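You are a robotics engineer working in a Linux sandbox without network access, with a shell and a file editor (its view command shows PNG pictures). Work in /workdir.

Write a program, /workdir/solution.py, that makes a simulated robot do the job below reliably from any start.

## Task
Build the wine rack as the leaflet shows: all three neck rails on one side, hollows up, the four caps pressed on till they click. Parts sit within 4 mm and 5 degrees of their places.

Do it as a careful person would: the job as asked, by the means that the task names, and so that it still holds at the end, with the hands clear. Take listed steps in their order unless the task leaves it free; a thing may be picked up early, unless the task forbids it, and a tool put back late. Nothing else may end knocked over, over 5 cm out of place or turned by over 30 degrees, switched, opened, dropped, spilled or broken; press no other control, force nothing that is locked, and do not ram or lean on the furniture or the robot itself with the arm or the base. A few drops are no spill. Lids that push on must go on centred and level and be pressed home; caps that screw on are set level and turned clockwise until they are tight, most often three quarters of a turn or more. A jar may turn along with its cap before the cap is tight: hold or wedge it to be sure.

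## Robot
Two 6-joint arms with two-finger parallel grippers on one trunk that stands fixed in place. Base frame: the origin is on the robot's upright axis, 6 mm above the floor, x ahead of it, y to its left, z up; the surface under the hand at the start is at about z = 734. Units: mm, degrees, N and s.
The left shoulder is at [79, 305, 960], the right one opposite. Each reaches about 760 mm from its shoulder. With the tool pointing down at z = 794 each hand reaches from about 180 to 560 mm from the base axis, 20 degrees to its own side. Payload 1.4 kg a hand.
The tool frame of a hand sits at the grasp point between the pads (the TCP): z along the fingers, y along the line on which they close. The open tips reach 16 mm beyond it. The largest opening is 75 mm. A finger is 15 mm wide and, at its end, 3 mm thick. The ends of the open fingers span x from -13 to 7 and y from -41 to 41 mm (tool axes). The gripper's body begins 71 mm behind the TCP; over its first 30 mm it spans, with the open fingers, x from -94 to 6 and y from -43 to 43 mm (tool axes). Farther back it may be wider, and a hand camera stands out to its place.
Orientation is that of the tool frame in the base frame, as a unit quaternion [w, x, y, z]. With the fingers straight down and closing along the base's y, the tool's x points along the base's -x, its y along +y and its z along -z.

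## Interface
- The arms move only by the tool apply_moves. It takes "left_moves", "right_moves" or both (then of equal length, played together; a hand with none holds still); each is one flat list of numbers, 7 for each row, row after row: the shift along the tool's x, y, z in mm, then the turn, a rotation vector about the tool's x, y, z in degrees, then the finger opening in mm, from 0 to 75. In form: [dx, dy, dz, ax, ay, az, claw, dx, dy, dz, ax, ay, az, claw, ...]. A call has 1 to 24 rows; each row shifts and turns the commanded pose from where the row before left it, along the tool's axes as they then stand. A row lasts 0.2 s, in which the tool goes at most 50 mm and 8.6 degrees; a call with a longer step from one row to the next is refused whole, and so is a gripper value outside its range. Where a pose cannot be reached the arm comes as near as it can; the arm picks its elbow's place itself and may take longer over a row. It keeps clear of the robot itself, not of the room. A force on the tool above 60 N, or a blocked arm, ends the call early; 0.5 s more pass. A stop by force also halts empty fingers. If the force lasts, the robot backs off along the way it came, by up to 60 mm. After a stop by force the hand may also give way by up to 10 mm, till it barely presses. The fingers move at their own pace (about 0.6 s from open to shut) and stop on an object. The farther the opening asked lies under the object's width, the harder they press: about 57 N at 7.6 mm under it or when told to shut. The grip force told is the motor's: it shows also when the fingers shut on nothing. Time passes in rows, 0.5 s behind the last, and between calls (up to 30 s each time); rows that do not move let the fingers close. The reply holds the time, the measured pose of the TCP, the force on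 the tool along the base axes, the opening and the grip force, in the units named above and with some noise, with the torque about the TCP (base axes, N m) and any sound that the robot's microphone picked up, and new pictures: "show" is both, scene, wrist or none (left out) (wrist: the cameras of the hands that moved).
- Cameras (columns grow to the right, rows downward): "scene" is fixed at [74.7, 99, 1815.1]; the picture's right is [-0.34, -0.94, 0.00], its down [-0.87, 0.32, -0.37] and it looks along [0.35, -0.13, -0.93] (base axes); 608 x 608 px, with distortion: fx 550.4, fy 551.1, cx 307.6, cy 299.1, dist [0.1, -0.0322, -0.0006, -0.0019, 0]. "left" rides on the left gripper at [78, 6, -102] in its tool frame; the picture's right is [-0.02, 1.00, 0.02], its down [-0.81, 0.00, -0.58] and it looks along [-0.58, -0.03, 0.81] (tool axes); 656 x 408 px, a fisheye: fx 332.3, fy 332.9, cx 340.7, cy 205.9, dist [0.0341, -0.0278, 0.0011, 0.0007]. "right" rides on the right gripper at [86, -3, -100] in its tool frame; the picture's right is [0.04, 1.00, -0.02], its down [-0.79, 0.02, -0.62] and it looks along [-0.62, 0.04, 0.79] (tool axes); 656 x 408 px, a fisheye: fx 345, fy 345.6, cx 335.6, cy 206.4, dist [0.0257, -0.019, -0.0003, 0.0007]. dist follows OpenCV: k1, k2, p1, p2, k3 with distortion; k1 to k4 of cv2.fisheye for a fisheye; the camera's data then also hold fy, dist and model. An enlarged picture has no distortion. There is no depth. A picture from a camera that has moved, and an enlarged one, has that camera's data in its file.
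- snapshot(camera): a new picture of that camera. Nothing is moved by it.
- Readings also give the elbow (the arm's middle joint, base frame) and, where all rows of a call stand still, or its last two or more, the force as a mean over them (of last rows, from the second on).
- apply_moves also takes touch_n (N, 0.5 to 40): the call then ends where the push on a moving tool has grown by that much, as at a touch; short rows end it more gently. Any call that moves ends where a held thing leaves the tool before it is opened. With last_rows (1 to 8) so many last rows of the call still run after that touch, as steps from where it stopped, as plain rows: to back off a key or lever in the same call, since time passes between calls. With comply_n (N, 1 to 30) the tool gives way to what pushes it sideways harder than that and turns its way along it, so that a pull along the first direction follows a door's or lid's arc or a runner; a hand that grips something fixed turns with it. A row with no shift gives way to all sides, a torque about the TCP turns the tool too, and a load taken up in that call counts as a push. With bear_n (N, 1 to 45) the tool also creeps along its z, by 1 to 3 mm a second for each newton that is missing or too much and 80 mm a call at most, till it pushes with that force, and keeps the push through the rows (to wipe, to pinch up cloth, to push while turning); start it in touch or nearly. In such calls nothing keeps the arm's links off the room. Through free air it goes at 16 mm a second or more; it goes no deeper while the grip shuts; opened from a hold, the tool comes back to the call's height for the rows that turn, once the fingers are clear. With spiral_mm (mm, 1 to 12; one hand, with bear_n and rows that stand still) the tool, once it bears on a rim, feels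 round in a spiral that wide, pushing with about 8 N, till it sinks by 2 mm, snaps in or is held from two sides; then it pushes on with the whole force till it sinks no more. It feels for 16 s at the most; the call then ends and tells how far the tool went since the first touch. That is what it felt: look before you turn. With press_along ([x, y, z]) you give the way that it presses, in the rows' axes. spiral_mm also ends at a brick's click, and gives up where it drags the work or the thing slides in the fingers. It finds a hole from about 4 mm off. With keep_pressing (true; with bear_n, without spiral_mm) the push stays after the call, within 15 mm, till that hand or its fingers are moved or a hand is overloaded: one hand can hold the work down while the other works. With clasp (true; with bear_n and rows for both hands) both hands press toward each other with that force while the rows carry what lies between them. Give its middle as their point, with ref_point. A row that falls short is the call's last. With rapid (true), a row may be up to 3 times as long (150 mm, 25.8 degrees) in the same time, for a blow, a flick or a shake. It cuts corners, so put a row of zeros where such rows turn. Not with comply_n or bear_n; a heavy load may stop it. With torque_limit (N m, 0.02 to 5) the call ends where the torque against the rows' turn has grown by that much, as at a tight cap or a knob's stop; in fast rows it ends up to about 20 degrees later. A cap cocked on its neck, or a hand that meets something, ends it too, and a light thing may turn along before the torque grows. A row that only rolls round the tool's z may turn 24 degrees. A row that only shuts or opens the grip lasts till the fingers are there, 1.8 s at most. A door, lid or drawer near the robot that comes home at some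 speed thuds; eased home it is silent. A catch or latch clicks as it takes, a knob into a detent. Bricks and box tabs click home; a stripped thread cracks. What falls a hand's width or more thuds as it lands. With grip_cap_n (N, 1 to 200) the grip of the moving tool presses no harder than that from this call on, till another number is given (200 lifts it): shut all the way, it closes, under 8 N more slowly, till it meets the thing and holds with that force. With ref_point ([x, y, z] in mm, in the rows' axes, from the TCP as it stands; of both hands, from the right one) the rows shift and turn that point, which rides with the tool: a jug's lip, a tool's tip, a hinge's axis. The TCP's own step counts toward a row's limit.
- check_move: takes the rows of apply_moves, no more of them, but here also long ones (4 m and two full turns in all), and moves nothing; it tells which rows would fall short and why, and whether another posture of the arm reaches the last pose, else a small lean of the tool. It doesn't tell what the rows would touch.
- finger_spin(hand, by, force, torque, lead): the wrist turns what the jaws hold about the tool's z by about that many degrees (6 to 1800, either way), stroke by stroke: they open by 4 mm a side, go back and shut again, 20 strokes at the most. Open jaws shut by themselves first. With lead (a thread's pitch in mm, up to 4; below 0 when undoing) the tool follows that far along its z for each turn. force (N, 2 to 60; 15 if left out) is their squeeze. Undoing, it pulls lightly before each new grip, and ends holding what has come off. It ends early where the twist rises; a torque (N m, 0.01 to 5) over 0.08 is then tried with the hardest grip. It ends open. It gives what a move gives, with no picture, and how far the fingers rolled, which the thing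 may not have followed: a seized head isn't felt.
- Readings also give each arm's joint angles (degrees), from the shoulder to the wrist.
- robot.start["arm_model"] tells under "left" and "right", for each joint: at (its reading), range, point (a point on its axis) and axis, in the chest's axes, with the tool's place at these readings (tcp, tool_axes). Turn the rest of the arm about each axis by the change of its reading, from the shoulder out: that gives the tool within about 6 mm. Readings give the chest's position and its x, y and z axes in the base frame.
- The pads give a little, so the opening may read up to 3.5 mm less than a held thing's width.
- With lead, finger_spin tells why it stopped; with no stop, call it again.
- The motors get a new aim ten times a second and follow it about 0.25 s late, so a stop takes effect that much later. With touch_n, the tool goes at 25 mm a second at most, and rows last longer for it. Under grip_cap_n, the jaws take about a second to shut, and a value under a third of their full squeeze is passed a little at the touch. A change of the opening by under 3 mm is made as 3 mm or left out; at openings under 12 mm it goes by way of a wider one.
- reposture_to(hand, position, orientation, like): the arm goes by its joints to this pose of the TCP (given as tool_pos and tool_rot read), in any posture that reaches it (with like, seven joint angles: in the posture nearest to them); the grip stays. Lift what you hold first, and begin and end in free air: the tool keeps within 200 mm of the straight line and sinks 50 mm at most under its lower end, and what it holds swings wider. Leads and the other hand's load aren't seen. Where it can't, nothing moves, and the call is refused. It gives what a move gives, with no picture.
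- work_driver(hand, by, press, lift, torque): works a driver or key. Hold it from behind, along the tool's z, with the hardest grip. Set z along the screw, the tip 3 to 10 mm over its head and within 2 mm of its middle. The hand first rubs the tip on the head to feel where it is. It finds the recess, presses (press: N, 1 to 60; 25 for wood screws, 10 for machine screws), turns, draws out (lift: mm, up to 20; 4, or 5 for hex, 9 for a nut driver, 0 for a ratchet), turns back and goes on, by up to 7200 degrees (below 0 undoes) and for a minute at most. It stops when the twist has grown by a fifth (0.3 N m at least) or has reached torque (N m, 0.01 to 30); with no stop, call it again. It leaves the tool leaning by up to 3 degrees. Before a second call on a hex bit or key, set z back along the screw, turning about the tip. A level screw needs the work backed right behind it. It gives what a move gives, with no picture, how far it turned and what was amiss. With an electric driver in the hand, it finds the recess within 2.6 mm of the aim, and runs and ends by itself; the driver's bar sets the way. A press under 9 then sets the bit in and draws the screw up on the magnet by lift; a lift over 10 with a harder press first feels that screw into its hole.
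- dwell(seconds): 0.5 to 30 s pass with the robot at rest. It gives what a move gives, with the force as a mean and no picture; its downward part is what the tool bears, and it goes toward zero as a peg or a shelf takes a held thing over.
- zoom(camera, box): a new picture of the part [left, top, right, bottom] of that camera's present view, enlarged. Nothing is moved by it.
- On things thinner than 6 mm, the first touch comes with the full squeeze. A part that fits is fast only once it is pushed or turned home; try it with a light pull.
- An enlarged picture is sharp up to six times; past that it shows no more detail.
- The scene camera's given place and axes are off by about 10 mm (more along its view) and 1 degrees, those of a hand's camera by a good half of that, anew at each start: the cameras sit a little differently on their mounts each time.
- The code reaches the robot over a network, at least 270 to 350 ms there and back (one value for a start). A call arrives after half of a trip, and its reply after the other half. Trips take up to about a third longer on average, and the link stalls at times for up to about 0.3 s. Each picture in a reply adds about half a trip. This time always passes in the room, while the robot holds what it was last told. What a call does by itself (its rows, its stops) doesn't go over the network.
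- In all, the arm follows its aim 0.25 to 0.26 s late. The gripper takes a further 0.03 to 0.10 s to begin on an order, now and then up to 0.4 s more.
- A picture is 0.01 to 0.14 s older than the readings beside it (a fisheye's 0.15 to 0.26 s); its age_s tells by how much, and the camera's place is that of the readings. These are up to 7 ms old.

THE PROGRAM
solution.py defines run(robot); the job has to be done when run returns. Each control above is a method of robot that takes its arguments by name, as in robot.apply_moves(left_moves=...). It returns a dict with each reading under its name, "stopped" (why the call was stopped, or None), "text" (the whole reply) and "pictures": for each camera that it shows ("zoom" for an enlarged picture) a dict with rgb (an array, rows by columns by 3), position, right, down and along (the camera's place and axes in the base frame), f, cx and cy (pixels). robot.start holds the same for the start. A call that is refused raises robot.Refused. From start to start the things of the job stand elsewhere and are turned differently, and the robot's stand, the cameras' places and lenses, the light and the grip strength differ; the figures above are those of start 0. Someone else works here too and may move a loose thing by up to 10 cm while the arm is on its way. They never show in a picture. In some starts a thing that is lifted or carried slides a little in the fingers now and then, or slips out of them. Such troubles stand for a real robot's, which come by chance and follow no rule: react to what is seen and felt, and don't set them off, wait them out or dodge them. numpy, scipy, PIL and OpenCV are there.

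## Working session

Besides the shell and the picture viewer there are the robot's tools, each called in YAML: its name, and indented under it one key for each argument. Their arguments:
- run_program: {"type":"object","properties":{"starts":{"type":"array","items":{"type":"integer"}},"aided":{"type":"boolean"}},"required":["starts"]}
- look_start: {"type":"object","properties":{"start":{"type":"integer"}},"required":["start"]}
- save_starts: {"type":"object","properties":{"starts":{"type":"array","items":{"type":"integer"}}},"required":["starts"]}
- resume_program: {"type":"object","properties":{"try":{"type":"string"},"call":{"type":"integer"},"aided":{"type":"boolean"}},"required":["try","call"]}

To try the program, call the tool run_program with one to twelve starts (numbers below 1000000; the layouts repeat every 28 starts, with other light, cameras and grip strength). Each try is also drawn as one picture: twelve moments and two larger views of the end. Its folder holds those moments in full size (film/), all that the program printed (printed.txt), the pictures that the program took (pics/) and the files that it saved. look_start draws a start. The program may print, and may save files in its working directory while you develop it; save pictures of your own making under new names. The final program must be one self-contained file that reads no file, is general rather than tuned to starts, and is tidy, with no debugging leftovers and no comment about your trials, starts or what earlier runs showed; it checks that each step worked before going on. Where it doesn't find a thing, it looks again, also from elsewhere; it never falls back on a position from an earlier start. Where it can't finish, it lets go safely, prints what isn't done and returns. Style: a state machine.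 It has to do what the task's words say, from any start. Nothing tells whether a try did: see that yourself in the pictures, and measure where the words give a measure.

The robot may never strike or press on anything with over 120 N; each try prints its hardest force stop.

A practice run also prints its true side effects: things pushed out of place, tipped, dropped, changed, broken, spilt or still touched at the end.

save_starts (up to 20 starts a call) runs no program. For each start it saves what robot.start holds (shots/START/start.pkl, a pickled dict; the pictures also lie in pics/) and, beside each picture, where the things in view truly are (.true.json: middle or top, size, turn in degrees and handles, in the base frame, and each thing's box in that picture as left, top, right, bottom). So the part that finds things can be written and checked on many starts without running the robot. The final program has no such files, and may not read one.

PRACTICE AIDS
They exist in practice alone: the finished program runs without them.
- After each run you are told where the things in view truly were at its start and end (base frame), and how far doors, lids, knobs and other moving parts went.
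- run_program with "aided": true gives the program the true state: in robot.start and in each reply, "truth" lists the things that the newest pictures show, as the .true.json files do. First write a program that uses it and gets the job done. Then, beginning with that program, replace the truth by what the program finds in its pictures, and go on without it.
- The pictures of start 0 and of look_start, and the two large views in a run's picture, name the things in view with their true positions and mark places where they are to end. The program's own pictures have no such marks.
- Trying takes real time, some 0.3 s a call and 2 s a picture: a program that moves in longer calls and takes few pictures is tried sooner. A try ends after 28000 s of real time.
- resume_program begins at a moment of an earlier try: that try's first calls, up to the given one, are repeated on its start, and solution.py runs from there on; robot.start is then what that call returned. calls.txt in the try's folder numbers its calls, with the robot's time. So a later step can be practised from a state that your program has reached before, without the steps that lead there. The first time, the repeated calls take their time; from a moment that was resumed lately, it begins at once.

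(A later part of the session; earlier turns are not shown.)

```bash
cd /workdir && cat src/30_view.py src/40_world.py
```

```text
# ---------------------------------------------------------------- pictures

def read_pose(reply, side):
    T = shift(*reply[side + '_tool_pos'])
    T[:3, :3] = Rotation.from_quat(np.roll(reply[side + '_tool_rot'], -1)).as_matrix()
    return T


class View:
    """A picture of a hand camera, with the hand's readings at that time."""

    def __init__(self, side, picture, reply):
        self.side, self.rgb = side, picture['rgb']
        self.reading, self.gap = read_pose(reply, side), reply[side + '_finger_gap']
        self.focal = np.array([picture['f'], picture.get('fy', picture['f'])])
        self.centre = np.array([picture['cx'], picture['cy']])
        self.size = np.array(self.rgb.shape[1::-1])
        self.fisheye = np.r_[picture['dist'][::-1], 1] if picture.get('model') == 'fisheye' else None
        self.pose = shift(*picture['position'])
        self.pose[:3, :3] = Rotation.from_matrix(
            np.c_[picture['right'], picture['down'], picture['along']]).as_matrix()
        self.open = np.ones(self.rgb.shape[:2], bool)
        self.bare = None

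    def pixels(self, points):
        """Where points of the camera's frame show in the picture."""
        if self.fisheye is None:
            return points[..., :2] / np.maximum(points[..., 2:], 1) * self.focal + self.centre
        r = norm(points[..., :2]) + 1e-9
        angle = np.minimum(np.arctan2(r, points[..., 2]), 1.5)
        stretch = angle * np.polyval(self.fisheye, angle ** 2) / r
        return points[..., :2] * stretch[..., None] * self.focal + self.centre

    def project(self, points):
        return self.pixels(carry(inv(self.pose), points))

    def lookup(self, image, uv, *layer):
        """Values of a map over the picture at the pixels uv; zero outside."""
        inside = ((uv >= 0) & (uv <= self.size - 1)).all(-1)
        i = np.clip(uv + .5, 0, self.size - 1).astype(int)
        return image[(*layer, i[..., 1], i[..., 0])] * inside

    def mask_hand(self, mount):
        """Closes the pixels that show the hand itself or lie outside the lens."""
        closed = np.zeros(self.open.shape, np.uint8)
        half = max(45, self.gap / 2 + 27)
        pieces = [np.transpose(grid((6, -90), (-half, half), (-62, -95)))]
        for sign in (-1, 1):
            corners = finger_corners(sign, self.gap)
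            pieces += [corners[i:i + 2].reshape(-1, 3) for i in range(len(FINGER) - 1)]
        for corners in pieces:
            points = np.linspace(corners[:, None], corners[None], 5).reshape(-1, 3)
            uv = np.clip(self.pixels(carry(inv(mount), points)), -2e4, 2e4)
            cv2.fillConvexPoly(closed, cv2.convexHull(uv.round().astype(np.int32)), 1)
        if self.fisheye is not None:
            regions, _ = ndimage.label(self.rgb.max(2) < 6)
            closed[np.isin(regions, regions[[0, 0, -1, -1], [0, -1, 0, -1]]) & (regions > 0)] = 1
        self.open = cv2.distanceTransform(1 - closed, cv2.DIST_L2, 3) > self.focal[0] / 85
        self.open[:3] = self.open[-3:] = self.open[:, :3] = self.open[:, -3:] = False

    def colour(self):
        """Brightness and two colour differences, weighted for finding edges."""
        r, g, b = np.moveaxis(self.rgb.astype(np.float32), 2, 0)
        return np.dstack([.35 * r + .5 * g + .15 * b, 1.5 * (r - g), .7 * (g - b)])

    def redness(self):
        smooth = cv2.GaussianBlur(self.rgb.astype(np.float32), (0, 0), .8) + 6
        return np.log(smooth[..., 0] / smooth[..., 1])

    @cached_property
    def edge_maps(self):
        """How well each pixel lies on an edge of each of 8 directions: sharp, and smeared."""
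        smooth = cv2.GaussianBlur(self.colour(), (0, 0), .7)
        gx, gy = cv2.Sobel(smooth, -1, 1, 0) / 8, cv2.Sobel(smooth, -1, 0, 1) / 8
        xx, xy, yy = (gx * gx).sum(2), (gx * gy).sum(2), (gy * gy).sum(2)
        sharp, smeared, width = [], [], max(2, self.focal[0] / 250)
        for c, s in turn('z', np.arange(8) * 22.5)[:, :2, 0].astype(np.float32):
            along = np.abs(c * c * xx + 2 * c * s * xy + s * s * yy)
            edge = np.maximum(np.sqrt(np.abs(xx + yy - along)) - 1.5 * np.sqrt(along), 0) ** 2
            edge = (255 * edge / (edge + 16)).astype(np.uint8) * self.open
            sharp.append(edge)
            smeared.append(cv2.GaussianBlur(cv2.dilate(cv2.blur(edge, (2, 2)), np.ones((5, 5))), (0, 0), width))
        return np.array(sharp), np.array(smeared)

    def edge_support(self, uv, direction, smeared=False):
        layer = np.round(np.arctan2(direction[..., 1], direction[..., 0]) * 8 / np.pi).astype(int) % 8
        return self.lookup(self.edge_maps[smeared], uv, layer) / 255

    def edges_across(self, uv, direction, reach, keep=5):
        """The clearest edges on a line across each outline piece: offsets, and trust from 0 to 1."""
        normal = direction[:, ::-1] * (-1, 1)
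        steps = np.arange(-reach - 2, reach + 2.1, .5)
        line = uv[:, None] + steps[:, None] * normal[:, None]
        spacing, colour = max(1, self.focal[0] / 500), self.colour()
        profile = np.mean([cv2.remap(colour, (line + k * spacing * direction[:, None]).astype(np.float32), None,
                                     cv2.INTER_CUBIC, borderMode=cv2.BORDER_REPLICATE) for k in range(-2, 3)], 0)
        slope = 2 * norm(ndimage.gaussian_filter1d(profile, 1.4, axis=1, order=1))
        before, here, after = slope[:, 3:-5], slope[:, 4:-4], slope[:, 5:-3]
        peak = (here > before) & (here >= after) & (here > 1.5)
        offset = steps[4:-4] + peak * .25 * (before - after) / np.minimum(before - 2 * here + after, -1e-6)
        best = np.argsort(-(peak * here), axis=1)[:, :keep]
        trust = peak * here ** 2 / (here ** 2 + 20)
        return np.take_along_axis(offset, best, 1), np.take_along_axis(trust, best, 1)


def visible_pieces(edges, eyes, focal):
    """Which edge pieces show from each eye (in the shape's frame), and which of them bound it."""
    a, b = (eyes @ edges[:, k].T - (edges[:, 0] * edges[:, k]).sum(1) for k in (2, 3))
    bounding = a * b < 0
    return bounding | (np.minimum(a, b) * focal > 2.5 * (eyes ** 2).sum(-1)[..., None]), bounding


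def hidden_by(solids, eye, points):
    """Which points lie behind the solids, all in the solids' frame."""
    rays, reach = unit(eye - points) + 1e-9, norm(eye - points)
    return np.any([solid.hides(points, rays, reach) for solid in solids], 0)
# ---------------------------------------------------------------- the estimate of the world

TABLE_HEIGHT = 735.
SCALE, TABLE = 0, 1

# What is unknown about each arm, with its spread before any picture is taken.
ARM_UNKNOWNS = {
    'offset': [1.8, 1.2, 2, 2.8, 2.5, 2],       # of each joint's reading
    'sag': [.1, .3, .6, .8],                    # of joints 2 to 5, degrees for each N m
    'play': [.11],                              # of joint 1, which no weight holds to one side
    'foot': [2, 2, 2, .5, .8, 0],
    'tool': [.7, .7, 1, .3, .3, 0],
    'mount': [5, 5, 8, .6, .6, .6],             # of the camera
    'drift': [.4, .4, .4, .08, .08, .08],       # whatever else changes with the posture
}
FADING = {'play': 40, 'drift': 200}             # mm of travel after which these are new
ON_TABLE = np.array([1, 1, 0, 0, 0, .5])    # how a thing can shift on the table
IN_FINGERS = np.array([1, .1, 1, .1, 1.5, .1])      # and how between the pads


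@dataclass(eq=False)
class Part:
    kind: str
    states: slice
    holder: object = 'table'    # 'table', the side of a hand, or the base
    anchor: np.ndarray = None   # the pose in the holder's frame, which the states correct
    troubles: int = 0


@dataclass
class Outline:
    """The edge pieces that a picture should show, one row for each."""
    owner: np.ndarray       # index of the part; the fingers come last
    uv: np.ndarray
    direction: np.ndarray
    length: np.ndarray      # pixels
    bounding: np.ndarray
    jacobian: np.ndarray    # of uv by the states

    @property
    def normal(self):
        return self.direction[:, ::-1] * (-1, 1)

    @property
    def across(self):
        """How far each state moves each piece across itself."""
        return np.einsum('ni,nij->nj', self.normal, self.jacobian)


class World:
    """Kalman filter over the kit's scale, the table's height, the arms' errors and the parts' poses."""

    def __init__(self, readings):
        self.x, self.cov = np.zeros(0), np.zeros((0, 0))
        self.extend([.05, 12])
        self.arm = {side: {name: self.extend(spread) for name, spread in ARM_UNKNOWNS.items()} for side in SIDES}
        self.readings, self.mounts, self.table_redness, self.parts = dict(readings), {}, {}, []
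        self.random = np.random.default_rng(0)

    def extend(self, spread):
        n = len(self.x)
        self.x, self.cov = np.r_[self.x, np.zeros(len(spread))], np.pad(self.cov, (0, len(spread)))
        self.cov[n:, n:] = np.diag(np.square(spread))
        return slice(n, len(self.x))

    @property
    def scale(self):
        return 1 + self.x[SCALE]

    @property
    def table(self):
        return TABLE_HEIGHT + self.x[TABLE]

    def moved(self, side, reading):
        """Takes a hand's new reading; errors that belong to the old posture fade."""
        step = untwist(inv(self.readings[side]) @ reading)
        self.readings[side] = reading
        for name, travel in FADING.items():
            states, keep = self.arm[side][name], np.exp(-(norm(step[:3]) + 3 * norm(step[3:])) / travel)
            self.x[states] *= keep
            self.cov[states] *= keep
            self.cov[:, states] *= keep
            self.cov[states, states] += np.diag(np.square(ARM_UNKNOWNS[name])) * (1 - keep ** 2)

    def joint_errors(self, side, q):
        arm, errors = self.arm[side], np.zeros_like(q)
        errors[..., :1], errors[..., 1:5] = self.x[arm['play']], self.x[arm['sag']] * weight_torques(side, q)
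        return errors + self.x[arm['offset']]

    def arm_ends(self, side):
        """The errors of an arm's foot and of its tool, as poses."""
        arm, foot = self.arm[side], shift(*FOOT[side])
        return foot @ twist(self.x[arm['foot']]) @ inv(foot), twist(self.x[arm['tool']] + self.x[arm['drift']])

    def links(self, side, q):
        """Where the joints and the tool truly are when the joints read q."""
        foot, tool = self.arm_ends(side)
        links = [foot @ T for T in links_at(side, q + self.joint_errors(side, q))]
        return links[:6] + [links[6] @ tool]

    def joints(self, side, poses):
        """What the joints read when the tool is truly at these poses."""
        foot, tool = self.arm_ends(side)
        q = joints_for(side, inv(foot) @ poses @ inv(tool))
        return q - self.joint_errors(side, q - self.joint_errors(side, q))

    def hand_frame(self, side, reading):
        """The true pose of a tool that reads so, and its screw for each state."""
        arm, q, J = self.arm[side], joints_for(side, reading), np.zeros((6, len(self.x)))
        links = self.links(side, q)
        points, axes = joint_axes(links)
        screws = np.c_[np.cross(points, axes), axes].T * RAD
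        J[:, arm['offset']], J[:, arm['play']] = screws, screws[:, :1]
        J[:, arm['sag']] = screws[:, 1:5] * weight_torques(side, q)
        J[:, arm['foot']] = adjoint(shift(*FOOT[side]))
        J[:, arm['tool']] = J[:, arm['drift']] = adjoint(links[6])
        return links[6], J

    def hand(self, side):
        return self.hand_frame(side, self.readings[side])[0]

    def mount(self, side):
        return self.mounts[side] @ twist(self.x[self.arm[side]['mount']])

    def part_frame(self, part):
        """The pose of a part, and its screw for each state."""
        anchor = part.anchor
        if part.holder == 'table':
            T, J = shift(z=self.table), np.zeros((6, len(self.x)))
            J[2, TABLE] = 1
        elif part.holder in SIDES:
            T, J = self.hand_frame(part.holder, self.readings[part.holder])
        else:
            T, J = self.part_frame(part.holder)
            J[:3, SCALE] += T[:3, :3] @ anchor[:3, 3]
            anchor = scaled(anchor, self.scale)
        T = T @ anchor @ twist(self.x[part.states])
        J[:, part.states] = adjoint(T)
        return T, J

    def pose(self, part):
        return self.part_frame(part)[0]

    def add(self, kind, pose, spread):
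        part = Part(kind, self.extend([0] * 6))
        self.parts.append(part)
        self.lay(part, pose, spread)
        return part

    def lay(self, part, pose, spread):
        self.attach(part, 'table', shift(z=-self.table) @ pose)
        self.loosen(part, spread)

    def attach(self, part, holder, anchor):
        part.holder, part.anchor = holder, anchor
        self.x[part.states] = self.cov[part.states] = self.cov[:, part.states] = 0

    def loosen(self, part, spread, frame=None):
        """The part may have moved by this spread: along the base's axes, or in the given frame."""
        pose = self.pose(part)
        A = inv(adjoint(pose)) @ adjoint(shift(*pose[:3, 3]) if frame is None else frame) * spread
        self.cov[part.states, part.states] += A @ A.T

    def fuse(self, part, twin):
        """Takes two estimates of one part to be the same."""
        for noise in (25, .01):
            (A, by_part), (B, by_twin) = self.part_frame(part), self.part_frame(twin)
            J = inv(adjoint(A)) @ (by_part - by_twin)
            gain = self.cov @ J.T @ inv(J @ self.cov @ J.T + noise * np.eye(6))
            self.x += gain @ untwist(inv(A) @ B @ turn('z', 180 * (A[:3, 0] @ B[:3, 0] < 0)))
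            self.cov -= gain @ J @ self.cov

    def grip(self, part):
        """The pose of the tool that holds a part, in the part's frame."""
        return inv(part.anchor @ twist(self.x[part.states]))

    def resting(self, but=None):
        """The kind and the pose of each part that is not in a hand."""
        return [(part.kind, self.pose(part)) for part in self.parts if part is not but and part.holder not in SIDES]

    def distance(self, points, things, limit=80.):
        """How far the points are from the nearest of these things, up to a limit."""
        flat = points.reshape(-1, 3)
        distance, (x, y, z) = np.full(len(flat), limit), flat.T.copy()
        for kind, pose in things:
            box = carry(pose, SHAPES[kind].box * self.scale)
            low, high = box.min(0) - limit, box.max(0) + limit
            near = np.flatnonzero((x > low[0]) & (x < high[0]) & (y > low[1]) & (y < high[1]) & (z < high[2]))
            local = carry(inv(pose), flat[near]) / self.scale
            for solid in SHAPES[kind].solids:
                distance[near] = np.minimum(distance[near], solid.distance(local) * self.scale)
        return distance.reshape(points.shape[:-1])

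    def hidden(self, eye, points):
        hidden = hidden_by([SHELF], eye - SHELF_PLACE, points - SHELF_PLACE)
        for part in self.parts:
            into = inv(self.pose(part))
            hidden |= hidden_by(SHAPES[part.kind].solids, carry(into, eye) / self.scale, carry(into, points) / self.scale)
        return hidden

    def outline(self, view):
        """Puts the view at its estimated pose and lists the edges that it should show.

        While no part is known these are the fingers' edges, which tell where the camera sits.
        """
        hand, by_hand = self.hand_frame(view.side, view.reading)
        view.pose = hand @ self.mount(view.side)
        eye, by_camera = view.pose[:3, 3], by_hand.copy()
        by_camera[:, self.arm[view.side]['mount']] = adjoint(view.pose)
        bodies = [(SHAPES[part.kind].edges, self.scale, *self.part_frame(part)) for part in self.parts]
        if not bodies:
            bodies.append((finger_edges(view.gap), 1, hand, by_hand))
        rows = []
        for index, (edges, scale, T, _) in enumerate(bodies):
            shown, bounding = visible_pieces(edges, carry(inv(T), eye) / scale, view.focal[0])
            arm, piece = np.moveaxis(edges[shown, :2] @ T[:3, :3].T, 1, 0)
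            rows.append(np.c_[np.full(len(arm), index), bounding[shown], T[:3, 3] + scale * arm, scale * piece,
                              arm * (index < len(self.parts))])
        rows = np.concatenate(rows)
        rows[:, 4] = np.maximum(rows[:, 4], self.table + 1)     # the foot of a part is lost in its shadow
        keep = view.lookup(view.open, view.project(rows[:, 2:5]))
        keep[keep] = ~self.hidden(eye, rows[keep, 2:5])
        rows = rows[keep | (rows[:, 0] == len(self.parts))]
        owner, points = rows[:, 0].astype(int), rows[:, 2:5]
        uv = view.project(points)
        by_point = np.stack([view.project(points + .01 * axis) - uv for axis in (X, Y, Z)], -1) * 100
        piece = (by_point @ rows[:, 5:8, None])[..., 0]
        by_screw = np.concatenate([by_point, np.cross(points[:, None], by_point)], -1)
        jacobian = np.zeros((len(uv), 2, len(self.x)))
        for index, body in enumerate(bodies):
            jacobian[owner == index] = by_screw[owner == index] @ (body[3] - by_camera)
        jacobian[..., SCALE] += (by_point @ rows[:, 8:11, None])[..., 0]
        return Outline(owner, uv, unit(piece), norm(piece), rows[:, 1] > 0, jacobian)

    def rough_fit(self, view, outline):
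        """Searches the likely states for those that lay the outline on edges of the picture."""
        values, vectors = np.linalg.eigh(self.cov)
        root = vectors * np.sqrt(np.maximum(values, 0))
        weight = outline.length * (.3 + outline.bounding)
        weight /= np.sqrt(np.bincount(outline.owner, weight))[outline.owner]
        weight /= weight.sum()
        shares, sizes, modes = np.linalg.svd(outline.across @ root * np.sqrt(weight)[:, None], full_matrices=False)
        telling = shares ** 2 @ (sizes ** 2 / (sizes ** 2 + .3))
        pieces = self.random.choice(len(weight), 300, p=(weight + telling / telling.sum()) / 2)
        root = root @ modes[:12].T
        motions, best = (outline.jacobian[pieces] @ root).reshape(-1, 12), np.zeros((1, 12))
        for width in (1.3, .7, .4, .25, .15, .08):
            tries = best[self.random.integers(len(best), size=800)] + width * self.random.normal(size=(800, 12))
            tries = np.r_[best, tries]
            uv = outline.uv[pieces] + (tries @ motions.T).reshape(len(tries), -1, 2)
            score = view.edge_support(uv, outline.direction[pieces], True).mean(1) - .002 * (tries ** 2).sum(1)
            best = tries[np.argsort(-score)[:20]]
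        self.x = self.x + root @ best[0]

    def prepare(self, view):
        """Tells a view where it was taken, and which pixels show the hand and the bare table."""
        view.pose = self.hand_frame(view.side, view.reading)[0] @ self.mount(view.side)
        view.mask_hand(self.mount(view.side))
        view.bare = ndimage.binary_erosion(view.redness() < self.table_redness[view.side])

    def observe(self, view, doubt=0):
        """Fits the states to a picture, with so many times more drift than usual. Gives its agreement."""
        self.moved(view.side, view.reading)
        drift = self.arm[view.side]['drift']
        self.cov[drift, drift] += np.diag(np.square(ARM_UNKNOWNS['drift'])) * doubt ** 2
        prior, information, blur = self.x.copy(), np.zeros_like(self.cov), None
        for final in (2, .8, .6, .6):
            outline = self.outline(view)
            if len(outline.uv) < 15:
                break
            if blur is None:
                spread = np.sqrt(((outline.jacobian[::3] @ self.cov) * outline.jacobian[::3]).sum((1, 2)))
                blur = np.clip(np.percentile(spread, 98) * .7, 1, view.focal[0] / 100)
                if blur > view.focal[0] / 140:
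                    self.rough_fit(view, outline)
                    outline = self.outline(view)
            information = self.settle(view, outline, prior, blur, min(blur, final))
            blur = min(blur, final)
        self.cov = np.linalg.solve(np.eye(len(prior)) + self.cov @ information, self.cov)
        self.cov = (self.cov + self.cov.T) / 2
        return self.agreement(view)

    def track(self, view, parts):
        """Observes a view, letting these parts have shifted ever farther till they fit. Gives their shares."""
        self.moved(view.side, view.reading)
        prior, fits, unsure = (self.x, self.cov), [], parts
        for doubt, times in enumerate((.7, 4, 12, 12)):
            self.x, self.cov = (values.copy() for values in prior)
            for part in parts:
                spread, frame = (IN_FINGERS, self.hand(part.holder)) if part.holder in SIDES else (ON_TABLE, None)
                if not isinstance(part.holder, Part):
                    self.loosen(part, spread * (times if part in unsure else .7), frame)
            agreement = self.observe(view, min(doubt, 2))
            shares = np.array([agreement[part][1] for part in parts])
            fits.append((shares.sum() - .05 * doubt, self.x, self.cov, shares))
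            if min(shares) > .75:
                break
            if not doubt:
                unsure = list(itertools.compress(parts, shares <= .75))
        _, self.x, self.cov, shares = max(fits, key=lambda fit: fit[0])
        return shares

    def settle(self, view, outline, prior, first_blur, last_blur):
        """Draws the outline onto the edges near it, ever more choosily. Gives the information gained."""
        offset, trust = view.edges_across(outline.uv, outline.direction, round(2.5 * first_blur + 1))
        J = outline.across
        used = np.flatnonzero(J.any(0))
        J, start, link = J[:, used], self.x[used], self.cov[:, used]
        worth = np.minimum(outline.length, 12) * (.5 + .5 * outline.bounding) / 5
        worth /= np.sqrt(1 + np.bincount(outline.owner, worth) / 100)[outline.owner]
        for blur in np.geomspace(first_blur, last_blur, 6):
            near = trust * np.exp(-.5 * ((offset - (J @ (self.x[used] - start))[:, None]) / blur) ** 2)
            total = near.sum(1) + 1e-9
            weight = worth * total / (total + .25) * min(1, 1.5 / blur) ** 2
            H = J.T @ (J * weight[:, None])
            pull = J.T @ (weight * (near * offset).sum(1) / total) + H @ (start - prior[used])
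            self.x = prior + link @ np.linalg.solve(np.eye(len(used)) + H @ link[used], pull)
        information = np.zeros_like(self.cov)
        information[np.ix_(used, used)] = H
        return information

    def agreement(self, view):
        """For each part, with all that it carries: the pixels of outline that should show, and the share that does.

        The share is that along the part's worst axis, as the sides of a bar say nothing about its ends.
        """
        outline = self.outline(view)
        if not len(outline.uv):
            return {part: (0, 0) for part in self.parts}
        offset, trust = view.edges_across(outline.uv, outline.direction, 3)
        found = ((np.abs(offset) < 1.3) & (trust > .2)).any(1)
        weight, agreement = outline.length * (.5 + .5 * outline.bounding), {}
        for part in self.parts:
            motions = unit(np.swapaxes(outline.jacobian[..., part.states][..., :3], 1, 2))
            facing = weight[:, None] * (motions * outline.normal[:, None]).sum(2) ** 2
            agreement[part] = facing.sum(0).max(), ((found @ facing + 8) / (facing.sum(0) + 10)).min()
        return agreement
```

```bash
cd /workdir && cat src/50_find.py src/60_plan.py
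```

```text
# ---------------------------------------------------------------- finding the parts

CELL = 3.
MAP = np.stack(np.meshgrid(np.arange(60, 1020, CELL), np.arange(-690, 900, CELL), indexing='ij'), -1)
HOLDER_HEIGHT = 8.                          # of the plate that the uprights come on


def table_redness(views):
    """The redness under which one camera shows the table, its least red large area."""
    counts, bins = np.histogram(np.concatenate([view.redness()[view.open] for view in views]), 150, (-1.2, .3))
    counts = ndimage.gaussian_filter1d(counts.astype(float), 3)
    peaks = (counts == ndimage.maximum_filter1d(counts, 15)) & (counts > .15 * counts.max())
    return bins[np.argmax(peaks)] + .13


def cover_map(world, views, height):
    """For each cell: 0 where bare table shows, 1 where only unknown things do, NaN where nothing does."""
    points = np.dstack([MAP, np.full(MAP.shape[:2], world.table + height)]).astype(np.float32)
    shown = [view.lookup(view.open * (1 + view.bare.astype(np.uint8)), view.project(points)) for view in views]
    cover = np.where(np.max(shown, 0) == 2, 0, np.nan).astype(np.float32)
    cover[MAP[..., 0] < SHELF.high[0] + 20] = np.nan
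    for value, code in ((0, 2), (1, 1)):
        for view, codes in zip(views, shown):
            ask = np.isnan(cover) & (codes == code)
            ask[ask] = ~world.hidden(view.pose[:3, 3], points[ask])
            cover[ask] = value
    return cover


def on_map(values, points):
    i = np.clip((points[..., :2] - MAP[0, 0]) / CELL + .5, 0, np.array(values.shape) - 1).astype(int)
    return values[i[..., 0], i[..., 1]]


def distance_to(cells):
    """Signed distance of each cell from a region of the map."""
    outer, inner = (cv2.distanceTransform(c.astype(np.uint8), cv2.DIST_L2, 5) for c in (~cells, cells))
    return CELL * np.clip(outer - inner, -1e3, 1e3)


def box_mean(image, length, width, yaw):
    """The mean of a map over a turned rectangle round each cell."""
    n = int(np.hypot(length, width) / 2 / CELL)
    offsets = CELL * np.stack(np.mgrid[-n:n + 1, -n:n + 1], -1) @ turn('z', yaw)[:2, :2]
    kernel = (np.abs(offsets) <= (length / 2, width / 2)).all(-1).astype(np.float32)
    return cv2.filter2D(image, -1, kernel / kernel.sum())


def footprint(cover, size, yaw, rim):
    """For each cell: the cover inside a rectangle of this size, and in a band round it."""
    inner, tight, wide = (box_mean(cover, *(size + extra), yaw) for extra in (-rim, rim, 3 * rim))
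    share = float(np.prod(size + rim) / np.prod(size + 3 * rim))
    return inner, (wide - share * tight) / (1 - share)


def edge_score(kind, poses, scale, views, pieces, smeared):
    """For each pose of a part: how much of its outline lies on edges of the pictures."""
    edges = SHAPES[kind].edges
    found = expected = 0
    for view in views:
        in_camera = inv(view.pose) @ poses
        eyes = -(in_camera[:, None, :3, 3] @ in_camera[:, :3, :3])[:, 0] / scale
        shown, bounding = visible_pieces(edges, eyes, view.focal[0])
        sums = np.cumsum(shown * (.5 + .5 * bounding) * norm(edges[:, 1]))
        ends = sums[len(edges) - 1::len(edges)]
        lengths = np.diff(ends, prepend=0)
        picks = np.searchsorted(sums, ends[:, None] - lengths[:, None] * (np.arange(pieces) + .5) / pieces)
        middle, step = (edges[:, k][picks % len(edges)] * scale for k in (0, 1))
        uv = view.pixels(carry(in_camera, middle))
        direction = view.pixels(carry(in_camera, middle + unit(step))) - uv
        weight = view.lookup(view.open, uv) * norm(direction) / pieces
        found += (weight * view.edge_support(uv, direction, smeared)).sum(1)
        expected += weight.sum(1)
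    return found / (expected + .1)


def climb(world, kind, pose, views):
    """Nudges a pose on the table to where its outline fits best. Gives the score and the pose."""
    for width in (5, 2, 1.2, .7, .35):
        x, y, yaw = np.c_[np.zeros(3), width * world.random.normal(size=(3, 40))]
        if width > 2 and kind not in ROUND:
            (x, y), yaw = 2 * x * pose[:2, :1], 0
        tries = shift(*pose[:2, 3]) @ shift(x, y) @ turn('z', yaw / 2) @ shift(*-pose[:2, 3]) @ pose
        score = edge_score(kind, tries, world.scale, views, 100, width > 1.5)
        pose = tries[score.argmax()]
    return score.max(), pose


def guess_base(world, view):
    """The large rectangle with bare table round it that is most like the base: score and pose."""
    yaws = np.arange(0, 180, 6)
    cover = np.nan_to_num(cover_map(world, [view], BOARD), nan=.55)
    prints = (footprint(cover, SHAPES['base'].size[:2] * world.scale, yaw, 24) for yaw in yaws)
    score = np.array([2 * inside[::2, ::2] - around[::2, ::2] - 1 for inside, around in prints])
    k, i, j = np.unravel_index(np.argsort(-score, axis=None)[:1500], score.shape)
    poses = shift(*MAP[2 * i, 2 * j].T, world.table) @ turn('z', yaws[k])
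    score = score[k, i, j] + in_batches(lambda some: edge_score('base', some, world.scale, [view], 80, True), poses, 200)
    return score.max(), poses[score.argmax()]


def search(world, kinds, views, cover, lift=0.):
    """Yields (score, pose, kind) for parts of these kinds on the covered cells, the clearest first."""
    size = SHAPES[kinds[0]].size[:2] * world.scale
    yaws = np.arange(0, 180, 180 if kinds[0] in ROUND else 3)
    cover, places = np.nan_to_num(cover, nan=.8), []
    for yaw in yaws:
        inside, around = footprint(cover, size, yaw, 8)
        fit = (inside > .88) & ((around < .85) | (lift > 0))
        places.append(np.c_[MAP[fit], np.full(fit.sum(), yaw), around[fit] + world.random.random(fit.sum())])
    places = np.concatenate(places)
    x, y, yaw, _ = places[np.argsort(places[:, 3])[:20000]].T
    poses = shift(x, y, world.table + lift) @ turn('z', yaw)
    poses = poses[world.distance(poses[:, :3, 3] + 10 * Z, world.resting()) > 7]
    score = in_batches(lambda some: edge_score(kinds[0], some, world.scale, views, 24, True), poses, 400)
    while len(poses):
        best = score.argmax()
        fit = max(((*climb(world, kind, poses[best], views), kind) for kind in kinds), key=lambda f: f[0])
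        yield fit
        apart = (np.abs(carry(inv(fit[1]), poses[:, :3, 3])[:, :2]) > .9 * size).any(1)
        apart[best] = False
        poses, score = poses[apart], score[apart]


class Room:
    """Distance maps of what is not a part: the table's rim, the uprights' holder, tall things, the wall."""

    def __init__(self, cover, uprights):
        regions, _ = ndimage.label(distance_to(cover == 0) < -8)
        sizes = np.bincount(regions.ravel())
        bare = MAP[(regions > 0) & (sizes[regions] > .05 * sizes[1:].max())]
        corners = cv2.boxPoints(cv2.minAreaRect(bare.astype(np.float32)))
        middles = (corners + np.roll(corners, 1, 0)) / 2
        normals = unit(middles - corners.mean(0))
        beyond = MAP @ normals.T - (middles * normals).sum(1) - 8
        self.rim = -beyond.max(-1)
        large = distance_to(distance_to((cover == 1) & (self.rim > 0)) < -33) < 38
        cells = np.zeros(cover.shape, bool)
        for place in uprights:
            cells |= norm(MAP - place[:2]) < 75
        self.holder = distance_to(ndimage.binary_opening(cells & (cover != 0) & (self.rim > 0), np.ones((15, 15))))
        self.tall = distance_to(large & (cover != 0) & ~cells)
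        self.wall = -beyond[..., normals[:, 1].argmax()]


def calibrate_cameras(world, views):
    """Fits the fingers in the mean of each camera's pictures, where all else is washed out."""
    for side in SIDES:
        own = [view for view in views if view.side == side]
        mean = copy.copy(own[0])
        mean.rgb, mean.gap = np.mean([view.rgb for view in own], 0), np.mean([view.gap for view in own])
        world.mounts[side] = inv(mean.reading) @ mean.pose
        world.observe(mean)
        for view in own:
            view.mask_hand(world.mount(side))
        world.table_redness[side] = table_redness(own)
        for view in own:
            world.prepare(view)


def find_base(world, views):
    """Finds the base with each hand's camera, and by it the errors of both arms. None if it doesn't show."""
    twins = []
    for side in SIDES:
        world.parts.clear()
        guesses = sorted(((*guess_base(world, view), view) for view in views if view.side == side),
                         key=lambda guess: -guess[0])
        twins.append(world.add('base', guesses[0][1], 25 * ON_TABLE))
        for doubt, (_, _, view) in itertools.product((12, 4), guesses):
            world.observe(view, doubt)
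    world.fuse(*twins)
    for side in SIDES:
        length, share = np.transpose([world.observe(view)[twins[1]] for view in views if view.side == side])
        if length @ share <= .6 * length.sum():
            return None
    return twins[1]


def lacking(world, kinds):
    return sum(KIT[kind] for kind in kinds) - sum(part.kind in kinds for part in world.parts)


def find_parts(world, views, known_room=None):
    """Adds the parts of the kit that are still lacking and show in the views. Gives the room round them."""
    for kinds in (RAILS, ('upright',), ('side tie',), ('cap',), ()):
        cover = cover_map(world, views, 4)
        room = known_room or Room(cover, [world.pose(part)[:3, 3] for part in world.parts if part.kind == 'upright'])
        if not lacking(world, kinds):
            continue
        lift = HOLDER_HEIGHT * (kinds == ('upright',))
        cover[(room.rim < -10) | (room.tall < 5) & (kinds[0] in ('side tie', 'cap'))] = 0
        if lift:
            cover *= cover_map(world, views, SLEEVE)
        fits = itertools.islice(search(world, kinds, views, cover, lift), lacking(world, kinds) + 3)
        for score, pose, kind in sorted(fits, key=lambda fit: -fit[0]):
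            if score > .42 and lacking(world, (kind,)):
                world.add(kind, pose, 1.5 * ON_TABLE + np.array([0, 0, 1, .4, .4, 0]) * (lift > 0))
    return room
# ---------------------------------------------------------------- planning

HOVER = 11.     # between a held part and what it is about to meet
DETOUR = 16.    # the cost of putting a part down and taking it anew
NEVER = 1e3     # the cost of what can't be done

# How each kind is held: the height of the pinch on the part, the part's width there,
# how far from the fingertips the pinch lies, and the height at which the pinched sides end.
HOLDS = {'neck rail': (20, 22, 13, 34), 'bottle rail': (20, 22, 13, 34), 'upright': (92, 12, 13, 126),
         'side tie': (7, 22, 6, 12), 'cap': (9, 26, 7, 19), 'base': (48, 12, 13, 74)}
BY_PEG = {'upright': 145, 'base': 55}   # kinds held by a peg, and the headroom that they need


def opening_for(kind, scale):
    return HOLDS[kind][1] * scale + 16


def lean_of(grip):
    return np.degrees(np.abs(np.arcsin(grip[..., 2, 1])))


def backed_off(tools, distance, upward):
    return shift(z=distance) @ tools if upward else tools @ shift(z=-distance)


def grips_for(kind, scale, awkward=False):
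    """Poses of the tool in a part's frame, and what each costs. Awkward ones serve only to fetch it."""
    height, width, depth, top = HOLDS[kind] * np.array([scale, scale, 1, scale])
    tilts, leans, places = np.arange(-35, 41, 5), [0], [0, -45, 45] if kind in BARS else [0]
    if kind in BY_PEG:
        tilts = np.arange(-35, 61, 5)
    elif awkward:
        tilts, leans = np.arange(-45, 51, 5), np.arange(-40, 41, 4 if kind == 'cap' else 8)
        places = [0] if kind == 'cap' else (SHAPES[kind].size[0] / 2 - 35) * np.array([0, -1, 1])
    tilt, lean, along = grid(tilts, leans, places)
    height = height - 7 * (kind in RAILS) * (np.abs(along) == 45)     # under a hollow
    grips = (shift(along * scale, 0, height) @ turn('x', lean) @ tool_pose(0, 0, 0, 0, tilt)
             @ shift(.36 * depth - .5, 0, depth - FINGER[0, 0]))
    tip = carry(grips, finger_corners(1, 0)[0, :2])[..., 2].min(1)
    slope = np.tan(np.radians(np.abs(lean)))
    lift = np.maximum(0, np.maximum(2.5, 1 + (width / 2 + 5) * slope) - tip)
    grips = shift(0, -lift * np.sign(lean) * slope, lift) @ grips
    cost = ((tilt - 10) / 30) ** 2 + np.abs(lean) / 2 + np.abs(along) / 20
    pinches = tip + lift + width / 2 * slope < top - 3
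    return grips[pinches], cost[pinches]


def squared(kind, grip):
    """The grip as it becomes when the closing pads have pushed the part square between them."""
    across = unit(grip[:3, 1] * (kind not in BARS, 1, 0))
    grip = grip.copy()
    grip[:3, :3] = Rotation.align_vectors(across, grip[:3, 1])[0].as_matrix() @ grip[:3, :3]
    return shift(*-(grip[:3, 3] @ across) * across) @ grip


def turns_of(kind):
    """The turns about its upright axis that leave a part, or a peg of the base, the same to the fingers."""
    return turn('z', np.arange(0, 360, 180 if kind in BARS else 20))


def hand_balls(gap, mount):
    """Balls that fill the fingers, the gripper and the camera: x, y, z and radius in the tool frame."""
    balls = [(x, y, -86, 17) for x in (-78, -55, -32, -10) for y in (-28, 0, 28)]
    balls += [(-44, 0, z, 33) for z in (-115, -140, -166)]
    balls += [(*carry(mount, (0, 0, -10)), 21), (45, 0, -125, 16), (10, 0, -125, 16)]
    for z in (14.5, 9, 2, -6, -15, -26, -39, -56):
        front, rear, thick = (np.interp(-z, -FINGER[:, 0], FINGER[:, k]) for k in (1, 2, 3))
        balls += [(x, sign * (gap + thick) / 2, z, thick / 2)
                  for x in np.linspace(front - thick / 3, rear + thick / 2, 3 + (z < -10)) for sign in (-1, 1)]
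    return np.array(balls)


def part_balls(kind, scale):
    """Balls that fill a part, in its own frame."""
    size = SHAPES[kind].size * scale
    radius = min(size) / 2
    x, y, z = grid(*(np.linspace(radius, length - radius, round(length / 20)) - length / 2 for length in size))
    return np.c_[x, y, z + size[2] / 2, np.full(len(x), max(radius, 11))]


@dataclass
class Errand:
    """One hand takes a part to its seat, or to a spot on the table on the way there."""
    cost: float
    side: str
    part: Part
    grip: np.ndarray    # the tool in the part's frame
    turn: np.ndarray    # the part in the frame of the seat or the spot
    seat: Seat
    spot: np.ndarray = None

    def __lt__(self, other):
        return self.cost < other.cost


@dataclass
class Slide:
    """Both hands slide the base through the poses of a sweep, once the blockers are out of its way."""
    sweep: np.ndarray
    blockers: list
    grips: dict


class Planner:
    """Finds grips, spots and ways that the arms can reach without touching anything."""

    def __init__(self, world, room, steps):
        self.world, self.room, self.steps = world, room, steps
        self.seats, self.slide = sum(steps, []), None

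    def body(self, side, q, gap):
        """The middles and radii of balls that fill an arm at the postures q: as it truly is, and as it reads."""
        balls = {6: hand_balls(gap, self.world.mount(side)), **ARM_BALLS}
        points = [np.concatenate([carry(links[k], np.array(own)[:, :3]) for k, own in balls.items()], 1)
< truncated lines 312-341 >
...     on_map(room.tall, points) + np.minimum(.2 * height, 25)], 0)
            return np.minimum((distance - radii).min(1), allowed)

        return in_batches(least_room, postures, 400)

    def strain(self, side, tools, lift):
        """The joints at each tool pose and on the way up or back from it, and the cost of nearing their limits."""
        q = self.world.joints(side, backed_off(tools[..., None, :, :], np.array([0, .3, 1]) * (lift or 50), lift))
        room = joint_room(q).min(-1)
        cost = (np.maximum(0, 14 - room) / 8) ** 2 + (q[..., 0, 4] / 40) ** 2 + (q[..., 0, 5] / 120) ** 2
        return q, np.where(room > 2, cost, NEVER)

    def access(self, side, kind, poses, grips, things, lift=None):
        """For each pose of a part and each grip: the cost of getting there, and the part's best turn."""
        turns = turns_of(kind)
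        q, cost = self.strain(side, poses[:, None, None] @ turns @ grips[:, None], lift or BY_PEG.get(kind))
        reached = cost < NEVER
        room = self.clearance(side, q[reached].reshape(-1, 6), opening_for(kind, self.world.scale), things)
        room = room.reshape(-1, 3).min(1)
        cost[reached] += np.where(room > 2, (np.maximum(0, 14 - room) / 6) ** 2, NEVER)
        return cost.min(2), turns[cost.argmin(2)]

    def seat_pose(self, seat):
        """Where a seat is, or will be once the base has been slid."""
        base = self.slide.sweep[-1] if self.slide else self.world.pose(self.world.parts[0])
        return base @ scaled(seat.anchor, self.world.scale)

    def seat_lift(self, seat):
        return seat.depth * self.world.scale + HOVER

    def rack(self, seats):
        """The things that will fill these seats."""
        return [(seat.kind, self.seat_pose(seat)) for seat in seats]

    def open_seats(self):
        """The empty seats of the first step that isn't done."""
        return next(filter(None, ([seat for seat in step if not seat.part] for step in self.steps)), [])

    def surroundings(self, seat):
        """What will stand about when the step of this seat begins."""
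        if seat in self.open_seats() and not self.slide:
            return self.world.resting()
        earlier = itertools.takewhile(lambda step: seat not in step, self.steps)
        return self.rack([Seat('base', np.eye(4), 0), *itertools.chain(*earlier)])

    def placing(self, side, seat, grips, ghosts=()):
        poses, things = self.seat_pose(seat)[None], self.surroundings(seat) + list(ghosts)
        cost, turns = self.access(side, seat.kind, poses, grips, things, self.seat_lift(seat))
        return cost[0], turns[0]

    def picking(self, side, part, grips, things):
        """The cost of each grip on a part, stirred up by chance once the part has given trouble."""
        cost, turns = self.access(side, part.kind, self.world.pose(part)[None], grips, things)
        return cost[0] + self.world.random.uniform(0, 3 * part.troubles, len(grips)), turns[0]

    def direct(self, parts, seats):
        """For each of these like seats of one step, and each part: the best errand straight from one to the other."""
        grips, price = grips_for(seats[0].kind, self.world.scale)
        things, errands = self.surroundings(seats[0]) + self.rack(seats), {}
        for side in SIDES:
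            places = {seat: self.placing(side, seat, grips) for seat in seats}
            for part in parts:
                pick, starts = self.picking(side, part, grips, things)
                for seat, (place, ends) in places.items():
                    cost = pick + place + price
                    i = cost.argmin()
                    errands.setdefault((seat, part), []).append(
                        Errand(cost[i], side, part, starts[i] @ grips[i], ends[i] @ inv(starts[i]), seat))
        return [[min(errands[seat, part]) for part in parts] for seat in seats]

    def spots(self, part):
        """Poses on the table that are free for a part, with a cost for being cramped."""
        world = self.world
        things = world.resting(but=part) + self.rack(seat for seat in self.seats if not seat.part)
        things += [('base', pose) for pose in (self.slide.sweep if self.slide else ())]
        x, y, yaw = world.random.uniform((200, -480, 0), (600, 620, 180), (8000, 3)).T
        poses = shift(x, y, world.table) @ turn('z', yaw)
        points = carry(poses, part_balls(part.kind, world.scale)[:, :3])
        room = np.min([world.distance(points, things), on_map(self.room.rim, points) + 5]
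                      + [on_map(values, points) - 10 for values in (self.room.holder, self.room.tall)], 0).min(1)
        some = np.flatnonzero(room > 26)[:120 if part.kind in ROUND else 500]
        return poses[some], np.maximum(0, 50 - room[some]) / 10

    def detour(self, part, seat):
        """The best errand to a spot that brings a part nearer to going into its seat; None if there is none."""
        kind, world, errands = part.kind, self.world, []
        things, (spots, cramped) = world.resting(but=part), self.spots(part)
        grips, price = grips_for(kind, world.scale)
        later, now = {}, {}
        for side in SIDES:
            place = price + self.placing(side, seat, grips)[0]
            fit = np.argsort(place)[:3]
            later[side], now[side] = ((self.access(side, kind, spots, grips[fit], about)[0] + place[fit]).min(1) + cramped
                                      for about in (things + self.surroundings(seat), things))
        for side, other in itertools.permutations(SIDES) if len(spots) else ():
            onward = np.min([*later.values(), now[other] + DETOUR], 0)
            if part.holder == 'table':
                grips, price = grips_for(kind, world.scale, awkward=True)
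                pick, starts = self.picking(side, part, grips, things)
                holds = [(pick[i] + price[i], starts[i] @ grips[i]) for i in np.argsort(pick + price)[:6] if pick[i] < NEVER]
            else:
                holds = [(0, world.grip(part))] * (part.holder == side)
            for cost, grip in holds:
                put, ends = self.access(side, kind, spots, (grip if part.holder == side else squared(kind, grip))[None], things)
                i = (put[:, 0] + onward).argmin()
                errands.append(Errand(cost + put[i, 0] + onward[i], side, part, grip, ends[i, 0], seat, spots[i]))
        return min((errand for errand in errands if errand.cost < NEVER), default=None)

    def clear_away(self, part):
        return self.detour(part, next(seat for seat in self.seats if seat.kind == part.kind and not seat.part))

    def share_out(self):
        """Allots the loose parts to the empty seats, those near the rack to the early ones. Gives the direct errands."""
        world, errands = self.world, []
        for kind in SHAPES:
            parts = [part for part in world.parts[1:] if part.holder == 'table' and part.kind == kind]
            steps = filter(None, ([seat for seat in step if seat.kind == kind and not seat.part] for step in self.steps))
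            table = [row for seats in steps for row in self.direct(parts, seats)]
            if parts and table:
                cost = [[min(errand.cost, DETOUR) + norm((world.pose(errand.part) - self.seat_pose(errand.seat))[:2, 3])
                         / (100 + errand.seat.anchor[2, 3]) for errand in row] for row in table]
                errands += [table[i][j] for i, j in zip(*linear_sum_assignment(cost))]
        return errands

    def next_errand(self):
        """What to do next; None if nothing can be done. Detours come first, as the growing rack blocks them."""
        errands, seats = self.share_out(), self.open_seats()
        for errand in errands:
            if errand.cost > DETOUR and (detour := self.detour(errand.part, errand.seat)) and detour < errand:
                return detour

        def hemmed_in(errand):
            grips, others = grips_for(errand.seat.kind, self.world.scale)[0], self.rack(set(seats) - {errand.seat})
            return self.placing(errand.side, errand.seat, grips, others)[0].min()

        return max((errand for errand in errands if errand.seat in seats and errand.cost < NEVER), key=hemmed_in, default=None)

    def stand_cost(self, bases):
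        """How hard the top seats are to reach for each pose of the base, with a little for changing hands."""
        cost, steps, scale = np.zeros(len(bases)), self.steps, self.world.scale
        for k, seat in ((k, seat) for k in (-2, -3, -1) for seat in steps[k]):
            grips, price = grips_for(seat.kind, self.world.scale)
            tools = (scaled(seat.anchor, scale) @ turns_of(seat.kind)[:, None] @ grips).reshape(-1, 4, 4)
            costs, below = [], [(lower.kind, scaled(lower.anchor, scale)) for lower in sum(steps[:k], [])]
            for side in SIDES:
                balls = hand_balls(40, self.world.mount(side))
                room = self.world.distance(carry(tools, balls[:, :3]), below)
                fit = np.flatnonzero((room - balls[:, 3]).min(1) > 5)
                fit = fit[np.resize(grips[:, 0, 2] > .15, len(tools))[fit] | (seat.kind in BARS)][::-2]
                extra = np.resize(price, len(tools))[fit] + ((side == 'left') != (seat.kind in RAILS))
                costs.append(in_batches(
                    lambda some: (self.strain(side, some[:, None] @ tools[fit], self.seat_lift(seat))[1] + extra).min(1),
                    bases[cost < NEVER], 100))
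            cost[cost < NEVER] += np.min(costs, 0)
        return cost

    def plan_slide(self):
        """Settles where the base should stand to have all seats in reach, and how to get it there."""
        world, room, start = self.world, self.room, self.world.pose(self.world.parts[0])
        plan = np.transpose(grid(np.linspace(-.5, .5, 7), np.linspace(-.5, .5, 5), [0])) * SHAPES['base'].size

        def sweeps_of(moves):
            x, y, yaw = np.moveaxis(np.linspace(0, moves, 7, axis=1), 2, 0)
            return shift(x, y) @ start @ turn('z', yaw)

        def effort(moves):
            points = carry(sweeps_of(moves)[:, 1:], plan * world.scale)
            free = np.minimum(on_map(room.holder, points), on_map(room.tall, points)).min(2) > np.linspace(6, 25, 6)
            overhang = np.maximum(0, -on_map(room.rim, points[:, -1]).min(1))
            possible = free.all(1) & (overhang < 35) & (points[:, -1, :, 0].min(1) > 195)
            return np.where(possible, 4 + overhang / 8 + norm(moves * (.01, .01, .04)), NEVER)

        moves = world.random.uniform((290, -100, -50), (470, 330, 50), (16000, 3)) - (*start[:2, 3], 0)
        cost = in_batches(effort, moves, 1000)
        moves[0] = cost[0] = 0
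        sweeps, cost = sweeps_of(moves[cost < NEVER][:1500]), cost[cost < NEVER][:1500]
        met = np.array([SHAPES['base'].solids[0].distance(
            carry(inv(sweeps[:, 1:]) @ world.pose(part), part_balls(part.kind, world.scale)[:, :3]) / world.scale
        ).min((1, 2)) < 21 for part in world.parts[1:]])
        met[:, 0] = False
        cost += 3 * met.sum(0) + self.stand_cost(sweeps[:, -1])
        for i in itertools.takewhile(lambda i: i > 0 and cost[i] < NEVER, np.argsort(cost)[:40]):
            blockers = list(itertools.compress(world.parts[1:], met[:, i]))
            things = [(part.kind, world.pose(part)) for part in world.parts[1:] if part not in blockers]
            self.slide = Slide(sweeps[i], blockers, self.two_hands(sweeps[i, ::2], things))
            if self.slide.grips and all(map(self.clear_away, blockers)):
                return
        self.slide = None

    def two_hands(self, sweep, things):
        """For each hand a grip on a peg of the base that serves all along the sweep; None if there is none."""
        grips, price = (values[7::2] for values in grips_for('base', self.world.scale))
        pegs = shift(*np.transpose(CORNERS) * self.world.scale)
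        grips = (pegs[:, None, None] @ turns_of('base')[:, None] @ grips).reshape(-1, 4, 4)
        options = []
        for side in SIDES:
            q, cost = self.strain(side, sweep @ grips[:, None], BY_PEG['base'])
            cost = cost.max(1) + np.resize(price, len(cost))
            for i, pose in enumerate(sweep):
                fit = np.flatnonzero(cost < NEVER)
                cost[fit] += NEVER * (self.clearance(side, q[fit, i, 0], 40, things + [('base', pose)]) < 10)
            options.append([(cost[i], grips[i], self.body(side, q[i, :, ::2].reshape(-1, 6), 40))
                            for i in np.flatnonzero(cost < NEVER)])
        for left, right in sorted(itertools.product(*options), key=lambda pair: pair[0][0] + pair[1][0])[:3000]:
            if self.apart(left[2], right[2]).min() > 30:
                return {'left': left[1], 'right': right[1]}
        return None

    def way(self, side, goal, gap, held=None):
        """Postures between which the joints can go straight, from here to a pose of the tool."""
        world, things = self.world, self.world.resting()
        ends = np.array([world.hand(side), goal])
        steps = shift(z=np.arange(0, 250, 30))[:, None]
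        aside = shift(*world.random.uniform((-90, -90, 0), (90, 90, 70), (40, 3)).T)[:, None]
        raised = world.joints(side, np.r_[steps @ ends, ends @ inv(steps[1:4]), aside @ ends])
        if not np.isfinite(raised[0]).all():
            raise Trouble('a pose is out of reach')
        radius, z, tilt, share, roll = world.random.uniform((150, 830, 0, -.2, -.3), (500, 1150, 60, 1.2, 1.3), (150, 5)).T
        extra = joints_for(side, tool_pose(FOOT[side][0] + radius, FOOT[side][1], z, 0, tilt))
        extra[:, [0, 5]] = raised[0, 0, [0, 5]] + np.c_[share, roll] * (raised[0, 1] - raised[0, 0])[[0, 5]]
        nodes = np.r_[raised.reshape(-1, 6)[2:], extra]
        nodes = np.r_[raised[0], nodes[joint_room(nodes) > 1]]
        tight = np.minimum(self.clearance(side, raised[0], gap, things, held) - 1.5, 6)

        def free(q):
            away = np.maximum(0, norm((q[:, None] - raised[0]) * JOINT_TRAVEL) - 90)
            return self.clearance(side, q, gap, things, held) > np.minimum((tight + .15 * away).min(1), 20)

        nodes = nodes[free(nodes) | (np.arange(len(nodes)) < 2)]
        lengths = norm((nodes[:, None] - nodes) * JOINT_TRAVEL) + 30
        checked = set()
        for _ in range(2000):
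            before = dijkstra(lengths, indices=1, return_predecessors=True)[1]
            if before[0] < 0:
                break
            path = [0]
            while path[-1] != 1:
                path.append(before[path[-1]])
            for i, j in set(zip(path, path[1:])) - checked:
                checked.add((i, j))
                if not free(np.linspace(nodes[i], nodes[j], int(lengths[i, j] / 12) + 1)[1:-1]).all():
                    lengths[i, j] = lengths[j, i] = np.inf
            if np.isfinite(lengths[path[:-1], path[1:]]).all():
                return nodes[path]
        raise Trouble('there is no clear way for the arm')
```

```bash
cd /workdir && cat src/70_arms.py
```

```text
# ---------------------------------------------------------------- driving the arms

JOINT_GIVE = np.array([.2, .21, .27, 3.5, 3.5, 3.5])    # degrees for each N m


class Trouble(Exception):
    """A step did not go as planned."""


def miss(a, b):
    """How far two poses are apart: mm, with a degree counting as two."""
    return norm(untwist(inv(a) @ b) * (1, 1, 1, 2, 2, 2))


class Arms:
    """Sends rows to the robot, and keeps track of what each hand was told and what it reads."""

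    def __init__(self, robot, world):
        self.robot, self.world, self.reply = robot, world, robot.start
        self.command = dict(world.readings)
        self.opening = {side: 75. for side in SIDES}
        self.clicks = 0

    def gap(self, side):
        return self.reply[side + '_finger_gap']

    def force(self, side):
        return np.array(self.reply.get(side + '_mean force', self.reply[side + '_force']))

    def send(self, paths, rest=2, **options):
        """Leads the command of each given hand through its poses, one to a row."""
        rows = {}
        for side, poses in paths.items():
            poses = [self.command[side], *poses]
            steps = [untwist(inv(a) @ b) for a, b in zip(poses, poses[1:])] + [np.zeros(6)] * rest
            rows[side] = np.c_[steps, np.full(len(steps), self.opening[side])]
            self.command[side] = poses[-1]
        for chunk in np.array_split(np.arange(len(steps)), -(-len(steps) // 24)):
            self.reply = self.robot.apply_moves(
                **{side + '_moves': rows[side][chunk].ravel().tolist() for side in rows}, **options)
            for side in SIDES:
                self.world.moved(side, read_pose(self.reply, side))
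            self.clicks += 'snap' in self.reply['text']
            why = self.reply['stopped'] or ('out of reach' in self.reply['text'] and 'a pose was out of reach')
            if why:
                self.command.update({side: self.world.readings[side] for side in paths})
                raise Trouble(why)

    def reading_at(self, side, poses):
        """What a tool reads when it truly is at these poses."""
        q = self.world.joints(side, poses)
        if not np.isfinite(q).all():
            raise Trouble('a pose is out of reach')
        return links_at(side, q)[6]

    def follow(self, side, postures):
        """Takes the joints through these postures, halting briefly at each."""
        rows = []
        for a, b in zip(postures, postures[1:]):
            n = int(max(np.abs(b - a) @ JOINT_TRAVEL / 32, np.abs(b - a).sum() / 8)) + 2
            rows += [*np.linspace(a, b, n + 1)[1:], b]
        poses = links_at(side, np.array(rows))[6]
        self.send({side: [*between(self.command[side], poses[0], 40), *poses[1:]]})

    def move(self, side, goal, step=10):
        """Moves a hand's command by what is left to the goal, in rows of this step."""
        left = inv(self.world.readings[side]) @ self.reading_at(side, goal)
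        self.send({side: between(self.command[side], self.command[side] @ left, step)})

    def steer(self, side, goal, tolerance=1.2):
        """Moves again and again, as the joints' friction leaves each move a little short."""
        for _ in range(5):
            if miss(self.world.hand(side), goal) > tolerance:
                self.move(side, goal)

    def bear_down(self, side, newtons):
        """Adds to a hand's push, straight down: each joint is aimed ahead by as much as it will give."""
        reading = self.world.readings[side]
        points, axes = joint_axes(self.world.links(side, joints_for(side, reading)))
        levers = np.cross(axes, self.world.hand(side)[:3, 3] - points)[:, 2] / 1000
        aim = links_at(side, joints_for(side, self.command[side]) - JOINT_GIVE * levers * newtons)[6]
        self.send({side: between(self.command[side], aim, 3)}, rest=3)

    def relax(self, *sides):
        """Tells the hands to stay where they are, so that they stop pushing."""
        for side in sides:
            self.send({side: between(self.command[side], self.world.readings[side], 5)})

    def set_fingers(self, opening, *sides):
        if any(abs(self.opening[side] - opening) > 1 for side in sides):
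            self.opening.update(dict.fromkeys(sides, float(opening)))
            self.send({side: [] for side in sides}, rest=4)

    def view(self, side):
        """What the hand's camera shows, once the arm is at rest."""
        self.send({side: []}, show='wrist')
        return View(side, self.reply['pictures'][side], self.reply)
```

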